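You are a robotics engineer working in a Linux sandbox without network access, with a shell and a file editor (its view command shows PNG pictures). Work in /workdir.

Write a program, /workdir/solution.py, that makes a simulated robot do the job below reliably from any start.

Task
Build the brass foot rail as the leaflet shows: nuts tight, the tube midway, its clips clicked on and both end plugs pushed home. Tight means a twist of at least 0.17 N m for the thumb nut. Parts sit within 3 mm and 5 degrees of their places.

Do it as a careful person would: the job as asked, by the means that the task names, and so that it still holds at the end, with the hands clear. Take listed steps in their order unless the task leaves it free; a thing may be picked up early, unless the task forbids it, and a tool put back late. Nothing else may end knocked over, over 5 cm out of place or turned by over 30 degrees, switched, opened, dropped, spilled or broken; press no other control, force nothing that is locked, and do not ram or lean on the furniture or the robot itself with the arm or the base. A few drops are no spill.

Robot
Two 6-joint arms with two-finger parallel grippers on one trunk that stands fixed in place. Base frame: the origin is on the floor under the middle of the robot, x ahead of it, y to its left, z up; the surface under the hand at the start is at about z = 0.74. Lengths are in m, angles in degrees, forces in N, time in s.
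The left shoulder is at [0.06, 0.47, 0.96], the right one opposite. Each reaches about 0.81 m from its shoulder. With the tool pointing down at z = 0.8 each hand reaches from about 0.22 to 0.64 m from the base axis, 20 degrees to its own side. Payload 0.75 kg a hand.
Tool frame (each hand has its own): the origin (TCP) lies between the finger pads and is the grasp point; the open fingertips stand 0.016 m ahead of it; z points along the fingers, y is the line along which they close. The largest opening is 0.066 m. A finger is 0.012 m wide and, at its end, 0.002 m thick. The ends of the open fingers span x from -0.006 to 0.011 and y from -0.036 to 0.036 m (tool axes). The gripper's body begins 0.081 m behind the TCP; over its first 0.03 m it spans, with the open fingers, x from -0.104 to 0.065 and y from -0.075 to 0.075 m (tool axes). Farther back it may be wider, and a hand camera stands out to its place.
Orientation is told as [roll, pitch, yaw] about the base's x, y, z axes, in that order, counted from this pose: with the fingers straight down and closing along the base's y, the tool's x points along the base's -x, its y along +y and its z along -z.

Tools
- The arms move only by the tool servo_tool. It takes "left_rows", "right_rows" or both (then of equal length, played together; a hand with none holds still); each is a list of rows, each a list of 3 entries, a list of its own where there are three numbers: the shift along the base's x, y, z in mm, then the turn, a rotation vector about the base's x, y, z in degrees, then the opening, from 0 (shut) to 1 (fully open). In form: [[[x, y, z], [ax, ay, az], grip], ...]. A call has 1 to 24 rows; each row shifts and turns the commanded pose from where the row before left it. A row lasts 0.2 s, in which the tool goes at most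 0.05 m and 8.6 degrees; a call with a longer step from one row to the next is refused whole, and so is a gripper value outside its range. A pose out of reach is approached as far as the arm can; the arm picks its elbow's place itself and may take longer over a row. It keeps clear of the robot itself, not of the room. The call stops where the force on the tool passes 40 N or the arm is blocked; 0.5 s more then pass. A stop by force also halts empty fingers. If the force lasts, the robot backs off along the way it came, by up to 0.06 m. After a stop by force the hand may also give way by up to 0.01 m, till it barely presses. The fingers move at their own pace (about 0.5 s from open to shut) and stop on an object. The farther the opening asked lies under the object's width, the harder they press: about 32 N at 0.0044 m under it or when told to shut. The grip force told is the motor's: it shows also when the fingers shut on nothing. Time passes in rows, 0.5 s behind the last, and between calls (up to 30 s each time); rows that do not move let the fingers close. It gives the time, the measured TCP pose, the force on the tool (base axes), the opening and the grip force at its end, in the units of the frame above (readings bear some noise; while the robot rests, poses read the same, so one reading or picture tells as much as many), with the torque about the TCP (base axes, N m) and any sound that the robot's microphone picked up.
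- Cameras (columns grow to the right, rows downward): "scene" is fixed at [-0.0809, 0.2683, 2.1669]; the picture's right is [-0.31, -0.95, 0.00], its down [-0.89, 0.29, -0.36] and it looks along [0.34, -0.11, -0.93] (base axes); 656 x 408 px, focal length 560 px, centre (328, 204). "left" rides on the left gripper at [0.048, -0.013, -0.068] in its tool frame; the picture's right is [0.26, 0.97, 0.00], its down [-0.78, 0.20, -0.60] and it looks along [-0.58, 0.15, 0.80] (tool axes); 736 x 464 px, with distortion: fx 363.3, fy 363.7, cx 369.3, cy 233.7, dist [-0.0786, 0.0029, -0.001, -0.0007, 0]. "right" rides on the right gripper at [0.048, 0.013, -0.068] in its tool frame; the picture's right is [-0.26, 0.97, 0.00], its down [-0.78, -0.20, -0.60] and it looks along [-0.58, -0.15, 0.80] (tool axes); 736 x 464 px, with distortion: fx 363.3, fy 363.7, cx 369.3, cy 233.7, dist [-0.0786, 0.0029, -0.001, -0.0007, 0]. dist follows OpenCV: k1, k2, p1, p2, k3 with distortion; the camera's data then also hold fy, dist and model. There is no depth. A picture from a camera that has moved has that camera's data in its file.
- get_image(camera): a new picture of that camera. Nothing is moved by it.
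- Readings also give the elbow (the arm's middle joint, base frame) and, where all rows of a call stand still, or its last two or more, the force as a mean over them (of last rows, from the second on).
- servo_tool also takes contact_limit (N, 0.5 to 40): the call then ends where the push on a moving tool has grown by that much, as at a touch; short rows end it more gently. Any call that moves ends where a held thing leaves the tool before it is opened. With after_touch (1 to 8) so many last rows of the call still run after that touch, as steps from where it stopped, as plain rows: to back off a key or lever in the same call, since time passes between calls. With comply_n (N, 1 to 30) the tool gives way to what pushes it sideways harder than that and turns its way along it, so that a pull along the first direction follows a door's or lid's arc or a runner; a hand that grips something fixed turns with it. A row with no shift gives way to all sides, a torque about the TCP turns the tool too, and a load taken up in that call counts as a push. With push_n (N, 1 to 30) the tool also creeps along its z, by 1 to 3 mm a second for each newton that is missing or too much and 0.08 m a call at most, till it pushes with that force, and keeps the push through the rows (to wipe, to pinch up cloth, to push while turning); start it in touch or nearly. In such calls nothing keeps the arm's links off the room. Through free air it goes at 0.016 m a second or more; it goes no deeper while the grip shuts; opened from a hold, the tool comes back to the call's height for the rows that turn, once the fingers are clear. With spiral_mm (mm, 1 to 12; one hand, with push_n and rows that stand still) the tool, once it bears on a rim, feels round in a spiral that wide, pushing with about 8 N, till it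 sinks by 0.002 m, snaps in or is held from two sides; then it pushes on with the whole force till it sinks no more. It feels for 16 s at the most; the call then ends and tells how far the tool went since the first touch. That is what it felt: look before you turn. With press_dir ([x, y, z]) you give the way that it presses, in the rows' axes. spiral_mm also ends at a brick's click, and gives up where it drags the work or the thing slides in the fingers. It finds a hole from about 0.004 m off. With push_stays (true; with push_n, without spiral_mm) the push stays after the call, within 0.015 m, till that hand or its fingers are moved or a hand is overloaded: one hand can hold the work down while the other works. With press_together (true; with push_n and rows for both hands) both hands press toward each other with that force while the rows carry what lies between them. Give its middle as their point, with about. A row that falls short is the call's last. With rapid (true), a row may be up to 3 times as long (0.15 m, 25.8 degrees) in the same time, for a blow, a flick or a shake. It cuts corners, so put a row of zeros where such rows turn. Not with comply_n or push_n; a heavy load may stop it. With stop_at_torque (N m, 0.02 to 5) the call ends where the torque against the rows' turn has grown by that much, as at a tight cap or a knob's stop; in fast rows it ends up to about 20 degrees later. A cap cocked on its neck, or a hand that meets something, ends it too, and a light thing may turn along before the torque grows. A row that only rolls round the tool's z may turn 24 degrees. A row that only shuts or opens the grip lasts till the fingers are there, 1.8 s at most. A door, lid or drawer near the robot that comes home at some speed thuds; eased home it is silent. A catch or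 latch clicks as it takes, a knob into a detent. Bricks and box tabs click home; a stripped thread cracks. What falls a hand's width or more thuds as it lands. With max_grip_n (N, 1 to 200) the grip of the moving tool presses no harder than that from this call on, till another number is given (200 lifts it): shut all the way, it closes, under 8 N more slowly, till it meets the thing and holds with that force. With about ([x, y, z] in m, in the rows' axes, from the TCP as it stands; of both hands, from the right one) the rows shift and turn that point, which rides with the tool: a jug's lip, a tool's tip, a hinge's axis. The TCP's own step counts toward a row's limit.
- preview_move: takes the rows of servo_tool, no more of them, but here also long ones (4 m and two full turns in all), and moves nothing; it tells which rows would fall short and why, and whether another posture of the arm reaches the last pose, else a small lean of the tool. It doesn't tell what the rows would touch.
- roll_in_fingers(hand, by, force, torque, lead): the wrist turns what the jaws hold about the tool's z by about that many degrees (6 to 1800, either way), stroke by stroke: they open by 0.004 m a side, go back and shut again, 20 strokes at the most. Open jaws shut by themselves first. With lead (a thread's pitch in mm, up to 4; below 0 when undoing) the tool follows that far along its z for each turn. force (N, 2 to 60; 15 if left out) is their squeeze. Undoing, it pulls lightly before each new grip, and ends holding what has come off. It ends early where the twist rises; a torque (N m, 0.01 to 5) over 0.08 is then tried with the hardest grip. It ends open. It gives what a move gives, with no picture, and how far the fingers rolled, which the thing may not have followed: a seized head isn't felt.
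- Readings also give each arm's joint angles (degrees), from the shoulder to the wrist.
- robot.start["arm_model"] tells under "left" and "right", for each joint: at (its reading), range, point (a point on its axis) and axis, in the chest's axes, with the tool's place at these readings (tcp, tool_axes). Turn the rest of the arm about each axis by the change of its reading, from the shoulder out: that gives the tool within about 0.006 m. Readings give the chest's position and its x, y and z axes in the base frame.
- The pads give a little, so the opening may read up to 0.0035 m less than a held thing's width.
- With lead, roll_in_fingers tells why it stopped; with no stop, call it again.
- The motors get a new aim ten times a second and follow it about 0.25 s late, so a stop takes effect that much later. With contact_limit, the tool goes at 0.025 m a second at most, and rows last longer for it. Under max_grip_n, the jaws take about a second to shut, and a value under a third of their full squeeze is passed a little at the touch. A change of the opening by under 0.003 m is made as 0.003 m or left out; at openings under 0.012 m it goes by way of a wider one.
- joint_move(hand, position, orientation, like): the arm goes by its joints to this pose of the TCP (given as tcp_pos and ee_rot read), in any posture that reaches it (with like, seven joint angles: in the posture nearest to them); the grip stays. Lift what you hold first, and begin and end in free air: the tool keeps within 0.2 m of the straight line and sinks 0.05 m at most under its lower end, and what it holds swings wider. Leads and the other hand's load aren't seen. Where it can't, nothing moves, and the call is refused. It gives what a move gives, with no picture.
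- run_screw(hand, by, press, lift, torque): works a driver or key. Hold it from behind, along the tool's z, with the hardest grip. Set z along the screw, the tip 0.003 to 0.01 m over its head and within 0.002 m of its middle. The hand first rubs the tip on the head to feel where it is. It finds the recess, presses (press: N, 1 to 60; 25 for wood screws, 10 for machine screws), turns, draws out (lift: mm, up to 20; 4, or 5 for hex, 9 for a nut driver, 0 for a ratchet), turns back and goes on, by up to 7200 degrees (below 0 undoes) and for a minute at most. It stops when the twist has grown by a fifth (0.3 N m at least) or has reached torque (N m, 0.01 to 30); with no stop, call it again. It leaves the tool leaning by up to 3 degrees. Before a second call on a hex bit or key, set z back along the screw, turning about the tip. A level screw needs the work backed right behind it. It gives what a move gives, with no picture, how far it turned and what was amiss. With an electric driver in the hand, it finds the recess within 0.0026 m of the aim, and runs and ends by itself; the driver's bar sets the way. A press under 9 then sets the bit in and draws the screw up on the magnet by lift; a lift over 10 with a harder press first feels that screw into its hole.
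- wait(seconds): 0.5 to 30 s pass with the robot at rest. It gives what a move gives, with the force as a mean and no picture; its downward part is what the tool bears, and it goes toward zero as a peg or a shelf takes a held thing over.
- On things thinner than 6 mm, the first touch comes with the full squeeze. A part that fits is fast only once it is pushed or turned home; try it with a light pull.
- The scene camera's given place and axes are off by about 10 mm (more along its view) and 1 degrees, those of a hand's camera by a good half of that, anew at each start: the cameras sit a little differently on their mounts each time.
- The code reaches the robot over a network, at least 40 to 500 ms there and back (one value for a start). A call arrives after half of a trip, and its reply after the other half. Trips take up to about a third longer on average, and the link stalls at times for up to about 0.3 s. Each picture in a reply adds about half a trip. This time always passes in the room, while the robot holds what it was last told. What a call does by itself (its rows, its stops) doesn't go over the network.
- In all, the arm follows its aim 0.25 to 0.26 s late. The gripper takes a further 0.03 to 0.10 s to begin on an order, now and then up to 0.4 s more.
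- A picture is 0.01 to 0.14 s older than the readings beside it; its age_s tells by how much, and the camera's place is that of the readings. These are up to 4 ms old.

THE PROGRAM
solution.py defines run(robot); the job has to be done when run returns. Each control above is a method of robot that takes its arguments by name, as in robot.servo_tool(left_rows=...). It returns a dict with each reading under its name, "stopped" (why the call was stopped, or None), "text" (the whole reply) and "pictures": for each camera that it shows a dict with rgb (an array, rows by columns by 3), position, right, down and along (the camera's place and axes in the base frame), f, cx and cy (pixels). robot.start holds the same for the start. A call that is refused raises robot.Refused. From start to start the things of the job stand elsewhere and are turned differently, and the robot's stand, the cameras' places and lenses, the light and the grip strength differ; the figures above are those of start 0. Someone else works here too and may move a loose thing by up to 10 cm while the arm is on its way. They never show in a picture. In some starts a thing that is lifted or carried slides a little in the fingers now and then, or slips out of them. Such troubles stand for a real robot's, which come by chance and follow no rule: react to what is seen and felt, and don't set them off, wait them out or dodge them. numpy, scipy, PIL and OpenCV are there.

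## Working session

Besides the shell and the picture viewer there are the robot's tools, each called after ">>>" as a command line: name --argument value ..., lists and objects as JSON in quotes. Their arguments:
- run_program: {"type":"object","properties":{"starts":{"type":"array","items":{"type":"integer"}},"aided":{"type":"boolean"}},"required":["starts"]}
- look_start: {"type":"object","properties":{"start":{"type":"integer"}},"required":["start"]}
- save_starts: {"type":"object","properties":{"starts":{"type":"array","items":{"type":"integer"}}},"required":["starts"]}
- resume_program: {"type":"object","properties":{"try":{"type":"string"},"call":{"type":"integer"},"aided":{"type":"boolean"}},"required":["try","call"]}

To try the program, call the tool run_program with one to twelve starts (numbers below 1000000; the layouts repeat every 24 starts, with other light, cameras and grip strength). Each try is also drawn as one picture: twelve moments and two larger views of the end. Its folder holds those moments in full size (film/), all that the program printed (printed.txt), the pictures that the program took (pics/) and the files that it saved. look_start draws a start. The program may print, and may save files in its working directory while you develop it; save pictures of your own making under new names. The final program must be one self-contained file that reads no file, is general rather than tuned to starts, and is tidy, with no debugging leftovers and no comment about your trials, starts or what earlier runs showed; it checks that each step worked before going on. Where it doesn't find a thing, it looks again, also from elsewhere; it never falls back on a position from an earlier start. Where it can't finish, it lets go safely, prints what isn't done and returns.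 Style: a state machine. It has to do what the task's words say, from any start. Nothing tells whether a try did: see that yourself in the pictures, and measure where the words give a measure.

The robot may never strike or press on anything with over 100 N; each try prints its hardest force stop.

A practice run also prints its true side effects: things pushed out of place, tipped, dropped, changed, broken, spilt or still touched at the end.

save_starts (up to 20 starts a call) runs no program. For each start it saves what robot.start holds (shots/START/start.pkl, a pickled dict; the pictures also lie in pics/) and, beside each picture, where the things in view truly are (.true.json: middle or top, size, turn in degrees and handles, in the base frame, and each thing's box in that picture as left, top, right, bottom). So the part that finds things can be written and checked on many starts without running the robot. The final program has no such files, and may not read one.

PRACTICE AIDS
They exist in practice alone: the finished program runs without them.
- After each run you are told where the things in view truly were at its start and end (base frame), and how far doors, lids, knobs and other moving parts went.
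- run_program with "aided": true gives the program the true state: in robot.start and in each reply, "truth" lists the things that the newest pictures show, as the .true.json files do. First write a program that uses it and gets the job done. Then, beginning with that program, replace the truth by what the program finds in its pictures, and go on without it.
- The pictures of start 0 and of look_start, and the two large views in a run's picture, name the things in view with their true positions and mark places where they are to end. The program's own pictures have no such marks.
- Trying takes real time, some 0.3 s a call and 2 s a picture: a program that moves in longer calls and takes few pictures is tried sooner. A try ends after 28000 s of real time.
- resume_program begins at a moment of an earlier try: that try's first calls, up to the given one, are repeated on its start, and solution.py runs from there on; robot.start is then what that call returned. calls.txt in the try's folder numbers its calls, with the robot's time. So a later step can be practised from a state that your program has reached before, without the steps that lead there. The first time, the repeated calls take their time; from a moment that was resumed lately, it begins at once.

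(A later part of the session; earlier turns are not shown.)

```bash
cd /workdir; ls; ls src dev runs; wc -l src/* dev/*.py
```

```text
dev
pics
runs
shots
solution.py
src
start0
v
dev:
base0.py
base1.py
boards.pkl
build.py
col.py
e_cal.py
lay.py
lib.py
mont.py
rec.py
shapefit.py
t1.py
t2.py
t3.py
t4.py
t5.py
t6.py
t6b.py

runs:
002_start1
004_start0
005_start0
005_start1
005_start2
005_start3
006_start0
007_start2
007_start6
007_start9

src:
00_head.py
10_shapes.py
12_kit.py
20_picture.py
30_model.py
35_find.py
40_kin.py
   78 src/00_head.py
   96 src/10_shapes.py
   42 src/12_kit.py
   90 src/20_picture.py
  227 src/30_model.py
   68 src/35_find.py
   58 src/40_kin.py
   25 dev/base0.py
   76 dev/base1.py
    5 dev/build.py
   12 dev/col.py
   48 dev/e_cal.py
   13 dev/lay.py
   40 dev/lib.py
   12 dev/mont.py
   31 dev/rec.py
   38 dev/shapefit.py
   15 dev/t1.py
   24 dev/t2.py
   14 dev/t3.py
   23 dev/t4.py
   20 dev/t5.py
   33 dev/t6.py
   29 dev/t6b.py
 1117 total
```

```bash
cd /workdir; cat src/00_head.py src/10_shapes.py src/12_kit.py
```

```text
"""Builds the brass foot rail: blocks, brackets, nuts, tube, clips, plugs.

All lengths are in metres and all angles in radians unless a name says otherwise.
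Poses are 4 x 4 matrices. Every part's frame has its origin in the middle of its
underside as it first stands on the table.
"""
import itertools

import cv2
import numpy as np
from scipy.spatial.transform import Rotation

MM = 1e-3
DEG = np.pi / 180
TABLE_Z = 0.74
HANDS = ("left", "right")
EX, EY, EZ = np.eye(3)
TOOL_DOWN = np.diag([-1.0, 1.0, -1.0])


# ---------------------------------------------------------------- poses

def norm(v):
    return float(np.linalg.norm(v))


def unit(v):
    return v / np.maximum(np.linalg.norm(v, axis=-1, keepdims=True), 1e-12)


def turn(vector):
    return cv2.Rodrigues(np.asarray(vector, float))[0]


def turn_of(R):
    return Rotation.from_matrix(R).as_rotvec()


def pose(p=(0, 0, 0), R=None):
    T = np.eye(4)
    T[:3, 3] = p
    if R is not None:
        T[:3, :3] = R
    return T


def flat_pose(x, y, z, yaw):
    return pose((x, y, z), turn(EZ * yaw))


def inv(T):
    return pose(-T[:3, :3].T @ T[:3, 3], T[:3, :3].T)


def carry(T, points):
    return np.asarray(points, float) @ T[:3, :3].T + T[:3, 3]


def shifted(T, shift):
    return pose(T[:3, 3] + shift, T[:3, :3])


def gap(A, B):
    """The shift and the turn, in the outer frame, that take pose A to pose B."""
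    return np.r_[B[:3, 3] - A[:3, 3], turn_of(B[:3, :3] @ A[:3, :3].T)]


def moved(T, step):
    return pose(T[:3, 3] + step[:3], turn(step[3:]) @ T[:3, :3])


def yaw_of(T):
    return float(np.arctan2(T[1, 0], T[0, 0]))


def angle_between(a, b):
    return float(np.arccos(np.clip(unit(a) @ unit(b), -1, 1)))


# ---------------------------------------------------------------- shapes

TABLE, WALNUT, OAK, BRASS, STEEL, BLACK, ANY = range(7)


def loft(sections, caps=True):
    """The outward faces of a solid swept through equally long closed outlines."""
    s = np.asarray(sections, float)
    n = s.shape[1]
    faces = [np.array([a[j], a[(j + 1) % n], b[(j + 1) % n], b[j]])
             for a, b in zip(s, s[1:]) for j in range(n)]
    if caps:
        faces += [s[0][::-1], s[-1]]
    volume = sum(np.linalg.det(f[[0, i, i + 1]]) for f in faces for i in range(1, len(f) - 1))
    return faces if volume > 0 else [f[::-1] for f in faces]


def box(x, y, z):
    outline = [(x[0], y[0]), (x[1], y[0]), (x[1], y[1]), (x[0], y[1])]
    return loft([[(a, b, c) for a, b in outline] for c in z])


def lathe(profile, at=(0, 0, 0), axis="z", span=(0, 360), sides=32):
    """A closed (radius, height) profile swept round an axis."""
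    r, h = np.asarray(profile, float).T
    order = [0, 1, 2] if axis == "z" else [2, 0, 1]
    sections = [np.c_[r * np.cos(a), r * np.sin(a), h][:, order] + at
                for a in np.linspace(span[0] * DEG, span[1] * DEG, sides + 1)]
    return loft(sections, caps=span[1] - span[0] < 360)


def ring(inner, outer, low, high, **where):
    return lathe([(inner, low), (outer, low), (outer, high), (inner, high)], **where)


def hole(radius, x, z):
    return ring(0, radius, z - 0.02, z + 0.02, at=(x, 0, 0), sides=20), ANY


class Shape:
    """A mesh, given in millimetres, with sample points along all its edges."""

    def __init__(self, pieces, step=1.0, exact_above=-np.inf):
        triangles, stuff, samples = [], [], []
        for faces, material in pieces:
            edges = {}
            for face in faces:
                area = np.cross(face, np.roll(face, -1, 0)).sum(0)
                if norm(area) < 1e-6:
                    continue
                for i in range(1, len(face) - 1):
                    if norm(np.cross(face[i] - face[0], face[i + 1] - face[0])) > 1e-6:
                        triangles.append(face[[0, i, i + 1]])
                        stuff.append(material)
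                for a, b in zip(face, np.roll(face, -1, 0)):
                    key = tuple(sorted([tuple(a.round(4)), tuple(b.round(4))]))
                    edges.setdefault(key, []).append(unit(area))
            for (a, b), normals in edges.items():
                a, b = np.array(a), np.array(b)
                if len(normals) != 2 or norm(b - a) < 0.3 or normals[0] @ normals[1] > 0.9999:
                    continue
                count = max(1, round(norm(b - a) / step))
                samples += [np.r_[(a + (b - a) * (i + 0.5) / count) * MM, unit(b - a),
                                  normals[0], normals[1], material] for i in range(count)]
        self.triangles = np.array(triangles) * MM
        self.stuff = np.array(stuff)
        samples = np.array(samples)
        self.points, self.tangents, self.side_a, self.side_b = np.split(samples[:, :12], 4, 1)
        self.point_stuff = samples[:, 12].astype(int)
        self.sharp = (self.side_a * self.side_b).sum(1) < 0.75
        self.exact = self.points[:, 2] > exact_above * MM
        self.corners = np.unique(self.triangles.reshape(-1, 3).round(6), axis=0)
        self.low, self.high = self.corners.min(0), self.corners.max(0)
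        self.middle = (self.low + self.high) / 2
        self.radius = norm(self.high - self.low) / 2

    def cast(self, origin, rays):
        """Distance to the first face along each unit ray, and that face's material."""
        depth, stuff = np.full(len(rays), np.inf), np.full(len(rays), ANY)
        to_middle = self.middle - origin
        near = np.flatnonzero(to_middle @ to_middle - (rays @ to_middle) ** 2 < self.radius ** 2)
        a, b, c = np.moveaxis(self.triangles - origin, 1, 0)
        normal = np.cross(b - a, c - a)
        front = np.flatnonzero((normal * a).sum(1) < 0)
        if len(near) and len(front):
            a, b, c, normal = a[front], b[front], c[front], normal[front]
            d = rays[near]
            i, j = np.nonzero((d @ np.cross(a, b).T <= 0) & (d @ np.cross(b, c).T <= 0)
                              & (d @ np.cross(c, a).T <= 0))
            t = (normal[j] * a[j]).sum(1) / (normal[j] * d[i]).sum(1)
            order = np.argsort(-t)
            depth[near[i[order]]] = t[order]
            stuff[near[i[order]]] = self.stuff[front[j[order]]]
        return depth, stuff


def make_shape(kind, D):
    both = (-1, 1)
    if kind == "board":
        studs = [s * D['pair'] + t * D['pitch'] for s in both for t in both]
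        top = D['bt'] + D['sh']
        board = [(box((-D['bl'], D['bl']), (-D['bw'], D['bw']), (0, D['bt'])), WALNUT)]
        board += [(lathe([(0, D['bt']), (D['sr'], D['bt']), (D['sr'], top - D['sc2']), (D['sr'] - D['sc'], top), (0, top)],
                         at=(x, 0, 0), sides=16), STEEL) for x in studs]
        board += [(box((-D['cw'], D['cw']), (s * D['bw'], s * D['cl']), (0, D['ct'])), STEEL) for s in both]
        return Shape(board, 1.51)
    if kind == "block":
        block = [(box((-D['kl'], D['kl']), (-D['kw'], D['kw']), (0, D['kt'])), OAK)]
        return Shape(block + [hole(D['kh'], s * D['kp'], D['kt']) for s in both], 1.01)
    if kind == "bracket":
        bracket = [(box((-64, 64), (-D['pw'], D['pw']), (0, D['pt'])), BRASS),
               (lathe([(0, D['pt']), (D['fr'], D['pt']), (D['nr'], D['fh']), (D['nr'], D['ah'] - D['ro'] + 2), (0, D['ah'] - D['ro'] + 2)], sides=24), BRASS),
               (ring(D['ri'], D['ro'], -D['aw'], D['aw'], at=(0, 0, D['ah']), axis="x", span=(180, 360), sides=16), BRASS)]
        bracket += [(box((s * D['gi'], s * D['aw']), (t * (D['ro'] - 1), t * D['go']), (D['gl'], D['gt'])), BRASS) for s in both for t in both]
        return Shape(bracket + [hole(D['ph'], s * D['pp'], D['pt']) for s in both], 1.01)
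    if kind == "clip":
        clip = [(ring(D['cri'], D['cro'], -D['caw'], D['caw'], at=(0, 0, D['cz']), axis="x", span=(0, 180), sides=16), BRASS)]
        clip += [(box((-D['tw'], D['tw']), (s * D['ti'], s * D['to']), (0, D['th'])), BRASS) for s in both]
        return Shape(clip, 1.01)
    if kind == "plug":
        dome = [(D['hr'] * np.cos(a), D['dz'] + (D['ht'] - D['dz']) * np.sin(a)) for a in np.linspace(0, np.pi / 2, 7)]
        return Shape([(lathe([(0, 0), (D['gr'] - D['gc'], 0), (D['gr'], D['gc2']), (D['gr'], D['gz']), (D['hr'], D['gz'])] + dome), BRASS)], 1.01)
    if kind == "nut":
        return Shape([(ring(0, D['ur'], 0, D['ut'], sides=24), STEEL), hole(D['uh'], 0, D['ut'])], 1.01)
    if kind == "tube":
        return Shape([(ring(D['tri'], 19, -220, 220, at=(0, 0, 19), axis="x", sides=48), BRASS)], 3.01)
    s = 1 if kind == "finger+" else -1
    cuts = [(D['fz'], D['fa0'], D['fb0'], D['fb0'], D['ft0'], D['fy0'], D['fy0']), (-20, D['fa1'], D['fb1'], D['fc1'], D['ft1'], D['fy1'], D['fy2']),
            (-45, -25, 30, 30, 22, 4, 4), (-62, -25, 32, 32, 24, 4, 4)]
    return Shape([(loft([[(a, s * y, z), (b, s * y2, z), (c, s * t, z), (a, s * t, z)] for z, a, b, c, t, y, y2 in cuts]), BLACK)], 1.01, exact_above=-18)


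DIMS = dict(pair=135, pitch=50, bt=19.9, sh=39.8, bl=229.8, bw=54.8, sr=2.85, sc=0.7, sc2=1.3, cw=12, cl=77, ct=1.5,
            kl=70, kw=24.9, kt=18.1, kh=3.7, kp=50, pw=19.9, pt=4.7, fr=16, nr=10.6, fh=8.5, ah=52, ro=24.4, ri=19.4, aw=11.8, gi=8.2, go=27.7, gl=41.5, gt=51.9, ph=3.6, pp=50,
            cri=19.7, cro=24.6, caw=11.8, cz=9.7, tw=7.3, ti=23.4, to=28, th=17.4,
            hr=19, dz=35.2, ht=45, gr=15.6, gc=1.45, gc2=3, gz=26.7, ur=10.8, ut=12, uh=3.2, tri=16.5,
            fz=14, fa0=-2.5, fb0=7.5, ft0=1.16, fa1=-13.5, fb1=14.3, fc1=14.9, ft1=15.7, fy0=-0.27, fy1=2.7, fy2=3.4)
```

```bash
cd /workdir; cat src/20_picture.py src/30_model.py
```

```text
# ---------------------------------------------------------------- pictures

def step_up(x, low, high):
    return np.clip((x - low) / (high - low), 0, 1)


class Picture:
    """One camera picture, its lens and, per pixel, how well each material fits."""

    def __init__(self, data, camera):
        self.camera = camera
        self.rgb = data["rgb"].astype(np.float32)
        self.height, self.width = self.rgb.shape[:2]
        self.focal = np.array([data["f"], data.get("fy", data["f"])], float)
        self.centre = np.array([data["cx"], data["cy"]], float) - PIXEL_SHIFT
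        self.dist = np.asarray(data.get("dist", np.zeros(5)), float)
        self.material = None

    def project(self, points):
        """Pixels of points in the camera's frame; far outside for points out of view."""
        z = np.maximum(points[:, 2], 1e-4)
        x, y = points[:, 0] / z, points[:, 1] / z
        k1, k2, p1, p2, k3 = self.dist
        r2 = np.minimum(x * x + y * y, 2.5)
        gain = 1 + r2 * (k1 + r2 * (k2 + r2 * k3))
        return np.c_[x * gain + 2 * p1 * x * y + p2 * (r2 + 2 * x * x),
                     y * gain + 2 * p2 * x * y + p1 * (r2 + 2 * y * y)] * self.focal + self.centre

    def rays(self, pixels):
        flat = (np.asarray(pixels, float).reshape(-1, 1, 2) - self.centre) / self.focal
        flat = cv2.undistortPoints(flat, np.eye(3), self.dist)[:, 0]
        return unit(np.c_[flat, np.ones(len(flat))])

    def inside(self, pixels, margin=0):
        return ((pixels >= margin) & (pixels <= np.array([self.width, self.height]) - 1 - margin)).all(-1)

    def sort_colours(self, on_table):
        """Tells the materials by their hue against that of the table, seen at these pixels."""
        smooth = cv2.GaussianBlur(self.rgb, (0, 0), 0.9)
        level = np.log(smooth + 6)
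        light, red, yellow = level.mean(2), level[..., 0] - level[..., 1], level[..., 1] - level[..., 2]
        u, v = on_table.astype(int).T
        seen = np.c_[light[v, u], red[v, u], yellow[v, u]]
        wood = (seen[:, 0] > 4.0) & (seen[:, 2] > 0.09) & (seen[:, 2] < 0.45)
        usual = np.array([4.7, 0.15, 0.24])
        if wood.sum() > 20:
            usual = np.median(seen[wood], 0)
            usual = np.median(seen[wood & (np.abs(seen[:, 2] - usual[2]) <= 0.07)].tolist() + [usual], 0)
        light, red, yellow = light - usual[0], red - usual[1], yellow - usual[2]
        glare = step_up(smooth[..., 0], 225, 245) * step_up(-red, 0.0, 0.05)
        table = step_up(-np.hypot(red, yellow), -0.13, -0.07)
        walnut = step_up(-yellow, 0.06, 0.13) * step_up(-light, -0.1, 0.2) * step_up(red, -0.1, -0.04)
        oak = step_up(yellow + red, 0.08, 0.16) * step_up(-yellow, -0.5, -0.35) * step_up(red, 0.0, 0.05)
        brass = np.maximum(step_up(yellow, 0.07, 0.16), glare)
        steel = step_up(-red, 0.03, 0.07) * step_up(-yellow, 0.09, 0.16) * step_up(light, -1.1, -0.7)
        black = step_up(-light, 0.2, 0.6) * step_up(-yellow, 0.03, 0.12)
        self.tint = (yellow - red).astype(np.float16)
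        self.material = np.stack([(255 * m).astype(np.uint8)
                                  for m in (table, walnut, oak, brass, steel, black, np.ones_like(light))])

    def share(self, stuff, pixels):
        """How well each pixel fits the material given for it."""
        u = np.clip(pixels[..., 0] + 0.5, 0, self.width - 1).astype(int)
        v = np.clip(pixels[..., 1] + 0.5, 0, self.height - 1).astype(int)
        return self.material[stuff, v, u] * np.float32(1 / 255)

    def edges_across(self, outline, reach):
        """The best few colour edges along each outline normal: offsets and their merits."""
        offsets = np.arange(-reach - 1.5, reach + 1.6, 0.5)
        normal = outline.normal[:, None]
        line = outline.pixels[:, None] + offsets[None, :, None] * normal
        along = normal[..., ::-1] * [1, -1]
        colour = sum(cv2.remap(self.rgb, (line + k * along).astype(np.float32), None, cv2.INTER_LINEAR,
                               borderMode=cv2.BORDER_REPLICATE) for k in (-1.5, -0.5, 0.5, 1.5)) / 4
        change = colour[:, 4:] - colour[:, :-4]
        grey = change.mean(2)
        strength = np.sqrt(grey ** 2 + 2 * ((change - grey[..., None]) ** 2).sum(2))
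        before, middle, after = strength[:, :-2], strength[:, 1:-1], strength[:, 2:]
        line, level = line[:, 3:-3], colour[:, 3:-3].mean(2)
        merit = np.tanh(np.maximum(middle - 2.5, 0) / (6 + 0.08 * level))
        merit *= (middle >= before) & (middle > after) & self.inside(line, 2)
        merit *= 0.25 + 0.75 * self.share(outline.inner[:, None], line - 2.2 * normal)
        merit *= 0.25 + 0.75 * self.share(outline.outer[:, None], line + 2.2 * normal)
        exact = offsets[3:-3] + 0.25 * (after - before) / np.maximum(2 * middle - before - after, 1e-6)
        best = np.argsort(-merit, 1)[:, :6]
        return np.take_along_axis(exact, best, 1), np.take_along_axis(merit, best, 1)


PIXEL_SHIFT = 0.5

# ---------------------------------------------------------------- the estimate of where everything is

class Frame:
    """A pose, relative to its parent, whose error is a part of the model's state."""

    def __init__(self, model, size=6, shape=None):
        self.model, self.shape = model, shape
        self.index = model.grow(size)
        self.basis = np.eye(6, size)
        self.parent, self.base = None, np.eye(4)

    def put(self, base, spread, parent=None):
        """Starts the estimate anew; spread is in mm and degrees, in the parent's axes."""
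        self.base, self.parent = base, parent
        self.model.x[self.index] = 0
        self.model.P[self.index] = 0
        self.model.P[:, self.index] = 0
        self.loosen(spread)

    def loosen(self, spread):
        i = self.index[:6]
        self.model.P[i, i] += (np.asarray(spread, float) * np.repeat([MM, DEG], 3)) ** 2

    @property
    def local(self):
        return moved(self.base, self.basis @ self.model.x[self.index])

    @property
    def T(self):
        return self.local if self.parent is None else self.parent.T @ self.local

    @property
    def p(self):
        return self.T[:3, 3]

    def slopes(self, points, directions):
        """How far points riding on this frame go along the directions, per unit of state."""
        J = np.zeros((len(points), len(self.model.x)))
        frame = self
        while frame is not None:
            R = np.eye(3) if frame.parent is None else frame.parent.T[:3, :3]
            J[:, frame.index] += np.c_[directions @ R, np.cross(points - frame.p, directions) @ R] @ frame.basis
            frame = frame.parent
        return J


class Outline:
    """The edge points of one body that a picture should show."""

    def __init__(self, picture, body, others, spacing):
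        shape, T = body.shape, body.T
        self.picture, self.body = picture, body
        to_camera = inv(picture.camera.T) @ T
        eye = inv(to_camera)[:3, 3]
        view = unit(eye - shape.points)
        a, b = (shape.side_a * view).sum(1), (shape.side_b * view).sum(1)
        rim = (a > 0) != (b > 0)
        k = np.flatnonzero((rim | (shape.sharp & (np.minimum(a, b) > 0.08))) & shape.exact)
        local = carry(to_camera, shape.points[k])
        pixels = picture.project(local)
        keep = picture.inside(pixels, 4) & (local[:, 2] > 0.02)
        k, local, pixels = k[keep], local[keep], pixels[keep]
        outward = unit(shape.side_a[k] + shape.side_b[k])
        ahead = picture.project(local + shape.tangents[k] @ to_camera[:3, :3].T * 1e-4) - pixels
        normal = unit(ahead[:, ::-1] * [1, -1])
        aside = picture.project(local + outward @ to_camera[:3, :3].T * 1e-4) - pixels
        normal *= np.where((normal * aside).sum(1) < 0, -1, 1)[:, None]
        cell = np.c_[pixels // spacing, np.arctan2(normal[:, 1], normal[:, 0]) // 0.8, rim[k]]
        first = np.unique(cell, axis=0, return_index=True)[1]
        first = first[np.linalg.norm(ahead[first], axis=1) * local[first, 2] > 0.25e-4 * picture.focal[0]]
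        k, self.pixels, self.normal = k[first], pixels[first], normal[first]
        self.k, self.points, self.rim = k, shape.points[k], rim[k]
        self.inner, self.outer = shape.point_stuff[k], np.full(len(k), ANY)
        self.count_in_frame = len(k)
        if len(k):
            self.drop_hidden(carry(T, self.points + outward[first] * 2e-4), others)
        self.weight = np.where(self.rim, 1.0, 0.5)

    def drop_hidden(self, probes, others):
        picture = self.picture
        camera = picture.camera.T
        eye = camera[:3, 3]
        far = np.linalg.norm(probes - eye, axis=1)
        rays = np.r_[unit(probes - eye), picture.rays(self.pixels + 3 * self.normal) @ camera[:3, :3].T,
                     picture.rays(self.pixels - 2 * self.normal) @ camera[:3, :3].T]
        depth, stuff, who = (part.reshape(3, -1) for part in cast(others, eye, rays))
        foreign = who[1:] != self.body.index[0]
        keep = (depth[0] > far - 1e-4) & ~(foreign & (depth[1:] < far - 0.02)).any(0)
        self.outer = np.where(self.rim | (depth[1] < far + 0.01), stuff[1], ANY)
        self.inner = np.where(depth[2] < far + 0.01, stuff[2], ANY)
        for name in ("k", "points", "pixels", "normal", "rim", "inner", "outer"):
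            setattr(self, name, getattr(self, name)[keep])

    def suits(self, k, shifts, margin):
        """How well the colours on both sides of points k agree, for each set of pixel shifts."""
        pixels = self.pixels[k].astype(np.float32) + shifts
        off = (margin * self.normal[k]).astype(np.float32)
        fit = 0
        for own, other, at in ((self.inner[k], self.outer[k], pixels - off), (self.outer[k], self.inner[k], pixels + off)):
            fit = fit + self.picture.share(own, at) * (own != ANY) - 0.5 * self.picture.share(other, at) * (other != ANY)
        return (fit * self.picture.inside(pixels)).mean(1)

    def now(self):
        """The pixels at the present estimate."""
        return self.picture.project(carry(inv(self.picture.camera.T) @ self.body.T, self.points))

    def slopes(self, normal):
        camera = self.picture.camera
        T = camera.T
        points = carry(self.body.T, self.points)
        local = carry(inv(T), points)
        pixels = self.picture.project(local)
        gradient = np.stack([((self.picture.project(local + e * 1e-5) - pixels) * normal).sum(1)
                             for e in np.eye(3)], 1) @ T[:3, :3].T * 1e5
        return self.body.slopes(points, gradient) - camera.slopes(points, gradient)


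def cast(bodies, eye, rays):
    """Distance to and material of what each ray meets first: a body or the table's plane."""
    depth = np.where(rays[:, 2] < -1e-3, (TABLE_Z - 3e-4 - eye[2]) / np.minimum(rays[:, 2], -1e-3), 9.0)
    stuff = np.where(on_table(eye + rays * depth[:, None]), TABLE, ANY)
    who = np.full(len(rays), -1)
    for body in bodies:
        T = body.T
        d, s = body.shape.cast(carry(inv(T), eye), rays @ T[:3, :3])
        stuff = np.where(d < depth, s, stuff)
        who = np.where(d < depth, body.index[0], who)
        depth = np.minimum(d, depth)
    return depth, stuff, who


def on_table(points):
    return (points[..., 0] > 0.2) & (points[..., 0] < 0.82) & (np.abs(points[..., 1]) < 0.63)


class Model:
    """A Kalman filter over the poses of hands, cameras and parts, updated by picture edges."""

    def __init__(self):
        self.x, self.P = np.zeros(0), np.zeros((0, 0))

    def grow(self, size):
        self.x, self.P = np.pad(self.x, (0, size)), np.pad(self.P, (0, size))
        return np.arange(len(self.x) - size, len(self.x))

    def solve(self, start, J, residual, weight):
        """One Gauss-Newton step from the present state, with the prior at start."""
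        A = (J * weight[:, None]).T @ J
        b = J.T @ (weight * (residual + J @ (self.x - start)))
        self.x = start + np.linalg.solve(np.eye(len(b)) + self.P @ A, self.P @ b)
        return A

    def slide(self, outline, start):
        """Moves the estimate to where a shifted, turned and scaled outline suits the colours best."""
        k = np.flatnonzero(outline.inner != outline.outer)
        if len(k) < 12:
            return None
        J = [outline.slopes(np.tile(e, (len(outline.points), 1))) for e in np.eye(2)]
        middle = outline.pixels.mean(0)
        arm = outline.pixels - middle
        size = np.sqrt((arm ** 2).sum(1).mean())
        modes = [(1 + 0 * arm[:, 0], 0 * arm[:, 0]), (0 * arm[:, 0], 1 + 0 * arm[:, 0]),
                 (-arm[:, 1] / size, arm[:, 0] / size), (arm[:, 0] / size, arm[:, 1] / size)]
        rows = np.array([(a @ J[0] + b @ J[1]) / len(arm) for a, b in modes])
        sigma = np.sqrt(np.einsum("ij,jk,ik->i", rows, self.P, rows))
        if sigma.max() < 2:
            return None
        k = k[np.linspace(0, len(k) - 1, min(len(k), 90)).astype(int)]
        field = np.array(modes, np.float32).transpose(0, 2, 1)
        best, reach = np.zeros(4), np.minimum(3 * sigma, [90, 90, 0.3 * size, 0.2 * size])
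        pace = float(np.clip(reach[:2].max() / 10, 1.5, max(size / 5, 1.5)))
        while True:
            counts = np.minimum(reach / pace + 0.3, [22, 22, 2, 1] if reach[:2].max() > 3 * pace else 3).astype(int)
            grid = best + pace * np.array(list(itertools.product(*[range(-n, n + 1) for n in counts])))
            score = np.concatenate([outline.suits(k, np.tensordot(part, field[:, k], 1), max(2.2, 0.7 * pace))
                                    for part in np.array_split(grid.astype(np.float32), 1 + len(grid) // 2000)])
            best = grid[(score - 0.01 * ((grid / np.maximum(sigma, 1)) ** 2).sum(1)).argmax()]
            if pace <= 1.5:
                return outline, outline.pixels + np.tensordot(best, field, 1)
            reach, pace = np.minimum(3 * sigma, pace), max(pace / 2.5, 1.5)

    def follow(self, start, aims):
        for _ in range(3):
            J, residual, weight = [], [], []
            for outline, aim in aims:
                for axis, e in enumerate(np.eye(2)):
                    J.append(outline.slopes(np.tile(e, (len(aim), 1))))
                    residual.append((aim - outline.now())[:, axis])
                    weight.append(np.full(len(aim), 1.0 / len(aim)))
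            self.solve(start, np.vstack(J), np.concatenate(residual), np.concatenate(weight))

    def fit(self, views, bodies, search=True):
        """Updates the state by the edges of (picture, body) pairs; gives each pair's share of edges found."""
        start = self.x.copy()
        aims = []
        for picture, body in views if search else ():
            aim = self.slide(Outline(picture, body, bodies, 5), start)
            if aim:
                aims.append(aim)
                self.follow(start, aims)
        A, found = 0, []
        for reach, sigmas in ((12, (5, 4, 3, 2.5)), (6, (2.5, 2, 1.5, 1.2)), (3.5, (1.0, 0.8, 0.7, 0.7))):
            outlines = [Outline(picture, body, bodies, 4) for picture, body in views]
            used = [o for o in outlines if len(o.points) >= 6]
            if not used:
                return [0.0] * len(views)
            for o in used:
                o.offsets, o.merits = o.picture.edges_across(o, reach)
                o.J = o.slopes(o.normal)
            for sigma in sigmas:
                residual, weight = [], []
                for o in used:
                    miss = o.offsets - ((o.now() - o.pixels) * o.normal).sum(1)[:, None]
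                    like = o.merits ** 2 * np.exp(-0.5 * (miss / sigma) ** 2)
                    total = like.sum(1)
                    residual.append((like * miss).sum(1) / (total + 1e-9))
                    trust = total / (total + 0.15) * o.weight
                    weight.append(trust / max(sigma, 1.0) ** 2 * min(1.0, 100 / o.weight.sum()))
                    o.found, o.trust, o.miss = float(trust.sum() / o.weight.sum()), trust, residual[-1]
                A = self.solve(start, np.vstack([o.J for o in used]), np.concatenate(residual), np.concatenate(weight))
            found = [o.found if o in used else 0.0 for o in outlines]
        P = np.linalg.solve(np.eye(len(self.x)) + self.P @ A, self.P)
        self.P = (P + P.T) / 2
        self.outlines = used
        return found
```

```bash
cd /workdir; cat src/35_find.py src/40_kin.py dev/lib.py dev/e_cal.py dev/rec.py dev/build.py
```

```text
# ---------------------------------------------------------------- finding parts

def silhouette(picture, shape, T, scale=1.0, corner=None, size=None):
    """The mask of a shape at pose T, scaled, and the picture's pixel at the mask's corner."""
    local = carry(inv(picture.camera.T) @ T, shape.triangles.reshape(-1, 3))
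    pixels = picture.project(local).clip(-2000, 3000)
    if corner is None:
        corner = pixels.min(0) - 5 / scale
        size = np.ceil((pixels.max(0) - corner) * scale + 6).astype(int)
    mask = np.zeros(size[::-1], np.uint8)
    corners = np.round((pixels - corner) * scale * 16).astype(np.int32).reshape(-1, 3, 2)
    for triangle in corners[(local[:, 2].reshape(-1, 3) > 0.004).all(1)]:
        cv2.fillConvexPoly(mask, triangle, 1, cv2.LINE_8, 4)
    return mask, corner


def cover(picture, shape, T, grow=0):
    mask = silhouette(picture, shape, T, 1.0, np.zeros(2), (picture.width, picture.height))[0]
    return cv2.dilate(mask, np.ones((2 * grow + 1, 2 * grow + 1), np.uint8)) > 0


def on_plane(picture, pixels, z):
    T = picture.camera.T
    rays = picture.rays(pixels) @ T[:3, :3].T
    return T[:3, 3] + rays * ((z - T[2, 3]) / np.minimum(rays[:, 2], -1e-3))[:, None]


def match_shape(picture, shape, rest, yaws, pixel, reach, evidence, seen):
    """The pose near a pixel at which the shape, lying as at rest, covers the evidence best."""
    middle = carry(rest, shape.middle)
    spot = on_plane(picture, [pixel], middle[2])[0]
    distance = norm(spot - picture.camera.p)
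    span = 2 * shape.radius * picture.focal[0] / distance
    if not 4 < span < 1200:
        return 0.0, rest
    scale = min(1.0, max(48, 24 * shape.radius / np.sort(shape.high - shape.low)[1]) / span)
    half = int((0.8 * span + reach) * scale) + 12
    corner = np.asarray(pixel) - half / scale
    warp = np.array([[scale, 0, -corner[0] * scale], [0, scale, -corner[1] * scale]])
    blur = max(1, int(1 / scale))
    evidence, seen = (cv2.warpAffine(cv2.blur(m, (blur, blur)), warp, (2 * half, 2 * half))
                      for m in (evidence * seen, seen))
    best = 0.0, rest
    for yaw in yaws:
        T = flat_pose(spot[0], spot[1], 0, yaw) @ shifted(rest, (-middle[0], -middle[1], 0))
        inner, origin = silhouette(picture, shape, T, scale)
        if max(inner.shape) >= 2 * half:
            continue
        border = (cv2.dilate(inner, np.ones((7, 7), np.uint8)) - inner).astype(np.float32)
        inner = cv2.blur(inner.astype(np.float32), (3, 3)) * inner
        inner = np.clip(2 * inner - 1, 0, 1)
        hit, known, spill = (cv2.matchTemplate(a, b, cv2.TM_CCORR)
                             for a, b in ((evidence, inner), (seen, inner), (evidence, border)))
        score = hit / (0.75 * known + 0.25 * inner.sum() + spill * (0.6 * inner.sum() / border.sum() + 0.3))
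        _, top, _, at = cv2.minMaxLoc(score)
        if top > best[0]:
            place = on_plane(picture, [pixel + corner + np.array(at) / scale - origin], middle[2])[0]
            best = top, shifted(T, place - spot)
    return best


def blobs(mask, least):
    """Middle pixel, half extent, area and label of each patch of a mask, and the label picture."""
    count, labels, stats, middles = cv2.connectedComponentsWithStats(mask.astype(np.uint8))
    return [(middles[i], stats[i, 2:4].max() / 2, stats[i, 4], i)
            for i in range(1, count) if stats[i, 4] >= least], labels


# ---------------------------------------------------------------- the arms' geometry

class Linkage:
    """Waist, shoulder, elbow, forearm roll, wrist pitch, tool roll; all zero points the arm up."""

    LOW = np.array([-170, -85, 0, -170, -100, -168]) * DEG
    HIGH = np.array([170, 78, 160, 170, 122, 168]) * DEG

    def __init__(self, description, chest):
        points = np.array(description["point"]) + chest
        self.shoulder = points[1]
        self.upper, self.fore = norm(points[3] - points[1]), norm(points[5] - points[3])
        self.hand = norm(np.array(description["tcp"]) + chest - points[5])

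    def chain(self, q):
        """The tool's pose, and each joint's axis and a point on it."""
        R, p, axes, points = np.eye(3), self.shoulder, [], []
        for angle, axis, length in zip(q, (EZ, EY, EY, EZ, EY, EZ), (0, self.upper, self.fore, 0, self.hand, 0)):
            axes.append(R @ axis)
            points.append(p)
            R = R @ turn(axis * angle)
            p = p + R[:, 2] * length
        return pose(p, R), np.array(axes), np.array(points)

    def forward(self, q):
        return self.chain(q)[0]

    def jacobian(self, q):
        T, axes, points = self.chain(q)
        return np.c_[np.cross(axes, T[:3, 3] - points), axes].T

    def stretch(self, T):
        """How far the wrist is from the shoulder."""
        return norm(T[:3, 3] - T[:3, 2] * self.hand - self.shoulder)

    def inverse(self, T, like=None):
        wrist = T[:3, 3] - T[:3, 2] * self.hand - self.shoulder
        a, b = self.upper, self.fore
        elbow = np.arccos(np.clip((wrist @ wrist - a * a - b * b) / (2 * a * b), -1, 1))
        shoulder = np.arctan2(np.hypot(*wrist[:2]), wrist[2]) - np.arctan2(b * np.sin(elbow), a + b * np.cos(elbow))
        waist = np.arctan2(wrist[1], wrist[0])
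        R = (turn(EZ * waist) @ turn(EY * (shoulder + elbow))).T @ T[:3, :3]
        q = np.array([waist, shoulder, elbow, np.arctan2(R[1, 2], R[0, 2]),
                      np.arccos(np.clip(R[2, 2], -1, 1)), np.arctan2(R[2, 1], -R[2, 0])])
        if like is None:
            return q
        flipped = q * [1, 1, 1, 1, -1, 1] + [0, 0, 0, np.pi, 0, np.pi]
        options = [like + (o - like + np.pi) % (2 * np.pi) - np.pi for o in (q, flipped)]
        return min(options, key=lambda o: norm(o - like))

    def weight_moments(self, q):
        """For each joint, the moment arm of the hand's weight and of the forearm's."""
        T, axes, points = self.chain(q)
        hand = np.cross(axes, T[:3, 3] - 0.11 * T[:3, 2] - points)[:, 2]
        fore = np.cross(axes, (points[2] + points[3]) / 2 - points)[:, 2] * (np.arange(6) < 3)
        return -hand, -fore

import glob,pickle,sys,time
for _f in sorted(glob.glob('/workdir/src/*.py')): exec(compile(open(_f).read(),_f,'exec'))
np.set_printoptions(suppress=True,linewidth=200,precision=2)
def campose(d): return pose(d['position'],Rotation.from_matrix(np.c_[d['right'],d['down'],d['along']]).as_matrix())
def draw(pic,outlines,sc=2,crop=None,rot=True):
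    im=cv2.resize(pic.rgb[:,:,::-1].astype(np.uint8),None,fx=sc,fy=sc,interpolation=cv2.INTER_CUBIC)
    P=[]
    for o in outlines:
        if o.picture is not pic: continue
        px=o.now(); P.append(px)
        tr=getattr(o,'trust',o.weight)/o.weight
        for p,t in zip(px,tr):
            c=(0,255,0) if t>.5 else (0,0,255)
            cv2.circle(im,tuple(np.round(((p+.5)*sc-.5)*16).astype(int)),int(16*(.6 if sc<3 else 1)),c,-1,cv2.LINE_AA,4)
    if crop and P:
        P=np.vstack(P); c=((P.min(0)+P.max(0))/2*sc).astype(int)
        x=int(np.clip(c[0]-crop[0]//2,0,im.shape[1]-crop[0])); y=int(np.clip(c[1]-crop[1]//2,0,im.shape[0]-crop[1]))
        im=im[y:y+crop[1],x:x+crop[0]]
    return cv2.rotate(im,cv2.ROTATE_180) if rot else im
def grid(ims,cols,f='/workdir/v/a.png'):
    ims=list(ims)
    while len(ims)%cols: ims.append(np.zeros_like(ims[0]))
    cv2.imwrite(f,np.vstack([np.hstack(ims[i:i+cols]) for i in range(0,len(ims),cols)]))
def colours(pic):
    g=np.stack(np.meshgrid(np.arange(4,pic.width,12),np.arange(4,pic.height,12)),-1).reshape(-1,2)
    T=pic.camera.T; d,s,_=cast([],T[:3,3],pic.rays(g)@T[:3,:3].T); pic.sort_colours(g[s==TABLE])
KIND={'oak block':'block','rail bracket':'bracket','brass tube':'tube','end plug':'plug','thumb nut':'nut','saddle clip':'clip'}
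def truepose(t):
    k=KIND[t['name']]
    return flat_pose(t['centre'][0],t['centre'][1],t['foot_top_z'][0],t['yaw']*DEG+(np.pi/2 if k=='tube' else 0))

def toolpose(r,h): return pose(r[h+'_tcp_pos'],Rotation.from_euler('xyz',r[h+'_ee_rot'],degrees=True).as_matrix()@TOOL_DOWN)
def loadrec(d):
    out=[]; f=open(d+'/rec.pkl','rb')
    while True:
        try: out.append(pickle.load(f))
        except (EOFError,pickle.UnpicklingError): return out
def withrgb(d,n,c,p):
    import os
    return {**p,'rgb':cv2.imread(f'{d}/pics/{n:03d}_{c}.png')[:,:,::-1]}
def toolpose(r,h): return pose(r[h+'_tcp_pos'],Rotation.from_euler('xyz',r[h+'_ee_rot'],degrees=True).as_matrix()@TOOL_DOWN)
def run(robot):
    rng=np.random.default_rng(1); last=dict(robot.start)
    tube=[t for t in last['truth'] if t['name']=='brass tube'][0]['centre']; B=np.array([tube[0]+.18,tube[1],.76])
    K={h:Linkage(last['arm_model'][h],np.array([0,0,.96])) for h in HANDS}; C={h:toolpose(last,h) for h in HANDS}; G={h:1. for h in HANDS}
    def rows(h,Ts,tag='',**kw):
        R=[]
        for T in Ts:
            d=gap(C[h],T); n=int(max(1,np.ceil(norm(d[:3])/.04),np.ceil(norm(d[3:])/DEG/8)))
            R+=[[list(d[:3]*1e3/n),list(d[3:]/DEG/n),G[h]]]*n; C[h]=T
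        for i in range(0,len(R),24):
            r=robot.servo_tool(**{h+'_rows':R[i:i+24]},**kw); last.update(r)
            if r['stopped']: log('STOP',tag,r['stopped']); break
        robot.note(h=h,cmd=C[h],tag=tag); return r
    def jm(h,T):
        last.update(robot.joint_move(hand=h,position=list(T[:3,3]),orientation=list(Rotation.from_matrix(T[:3,:3]@TOOL_DOWN).as_euler('xyz',degrees=True)))); C[h]=T
    def img(h): robot.get_image(camera=h)
    park={h:pose((.12,s*.68,1.08),turn(EZ*s*70*DEG)@TOOL_DOWN) for h,s in zip(HANDS,(1,-1))}
    for h,s in zip(HANDS,(1,-1)): rows(h,[pose((.3,s*.5,1.08),TOOL_DOWN),park[h]])
    img('scene')
    for h,s in zip(HANDS,(1,-1)):
        mount=inv(toolpose(robot.start,h))@pose(robot.start['pictures'][h]['position'],np.c_[tuple(robot.start['pictures'][h][k] for k in('right','down','along'))])
        jm(h,pose((.36,s*.42,.95),turn(EY*15*DEG)@TOOL_DOWN))
        for g in (1,.6,.3): G[h]=g; rows(h,[C[h]]*4,'fingers'); img(h)
        G[h]=1; n=0
        while n<22:
            R=turn(EZ*rng.uniform(-130,130)*DEG)@turn(np.r_[rng.uniform(-25,25),rng.uniform(-20,35),0]*DEG)@TOOL_DOWN
            ray=unit(mount[:3,:3]@[0,-.2,1]); T=pose(B+[0,s*rng.uniform(.02,.17),0]-R@(mount[:3,3]+ray*rng.uniform(.2,.3)),R)
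            q=K[h].inverse(T)
            if K[h].stretch(T)>.59 or T[2,3]<.86 or T[0,3]>B[0]+.03 or (q<K[h].LOW+.2).any() or (q>K[h].HIGH-.1).any() or abs(q[3])>1.3 or abs(q[5])>2.2 or q[4]<.4 or abs(yaw_of(T@pose(R=TOOL_DOWN))-yaw_of(C[h]@pose(R=TOOL_DOWN)))>2: continue
            n+=1; rows(h,[T,T],'big'); img(h)
            if n%7==0:
                for j,dq in ((0,2),(0,-2),(1,-3),(1,3),(2,3),(2,-3),(3,3),(3,-3),(4,3),(4,-3),(5,3),(5,-3)):
                    q=q.copy(); q[j]+=dq*DEG; rows(h,[K[h].forward(q)],'small'); img(h)
            if n%3==0:
                q=K[h].inverse(C[h]); amp=np.array([.5,1.2,.9,.7,.7,.9])*DEG*[1,-1,1,1,1,1]
                rows(h,[K[h].forward(q+amp*a) for a in (1,1,-.8,-.8,.6,.6,-.4,-.4,.2,.2,0)],'dither')
                rows(h,[C[h]],'still'); last.update(robot.wait(seconds=3)); robot.note(h=h,cmd=C[h],tag='wait')
        rows(h,[pose((.36,s*.42,.98),TOOL_DOWN)])
        if h=='left':
            G[h]=0; T=pose(B+[0,.135,.06],TOOL_DOWN); rows(h,[shifted(T,EZ*.06),T])
            r=rows(h,[shifted(T,-EZ*.07)],'touch',contact_limit=4); log(r['text'])
            for d in (0,0,-3,-3,-3,-3,3,3,3,3,3,3,3,3,3):
                r=rows(h,[shifted(C[h],EZ*d*MM)],'press'); log(d,r['left_tcp_pos'],r['left_wrist_force'])
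            r=rows(h,[C[h]]*8,'push',push_n=6); log(r['text'])
            for d in (0,3,3,3,3,3,3):
                r=rows(h,[shifted(C[h],EZ*d*MM)],'press'); log(d,r['left_tcp_pos'],r['left_wrist_force'])
            rows(h,[shifted(C[h],EZ*.15)],'press'); G[h]=1; jm(h,pose((.3,s*.5,1.08),TOOL_DOWN))


# ---- dev recorder
import pickle as _pk, time as _time, traceback as _tb
_logf = open('log.txt', 'w')
def log(*a):
    with np.printoptions(suppress=True, linewidth=220, precision=2):
        _logf.write(' '.join(str(x) for x in a) + '\n'); _logf.flush()
print = log
class Rec:
    def __init__(s, robot):
        s._r = robot; s.start = robot.start; s.Refused = robot.Refused; s._f = open('rec.pkl', 'wb'); s.n = 0; s.truth = None
        s._put('start', {}, robot.start)
    def _put(s, n, a, r):
        r = dict(r); s.truth = r.get('truth', s.truth)
        if 'pictures' in r: r['pictures'] = {c: {k: v for k, v in p.items() if k != 'rgb'} for c, p in r['pictures'].items()}
        _pk.dump((n, a, r), s._f); s._f.flush()
    def __getattr__(s, n):
        def f(**a):
            s.n += 1
            try: r = getattr(s._r, n)(**a)
            except s.Refused as e:
                log('REFUSED', n, e); s._put(n, a, {'refused': str(e)}); raise
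            s._put(n, a, r); return r
        return f
    def note(s, **a): _pk.dump(('note', a, {}), s._f)
_run = run
def run(robot):
    try: _run(Rec(robot))
    except Exception:
        log(_tb.format_exc()); raise
import sys,glob
parts=[open(f).read() for f in sorted(glob.glob('/workdir/src/*.py'))]
if sys.argv[1:]!=['final']:
    parts+=[open(f).read() for f in sys.argv[1:]]+[open('/workdir/dev/rec.py').read()]
open('/workdir/solution.py','w').write(''.join(parts))
```

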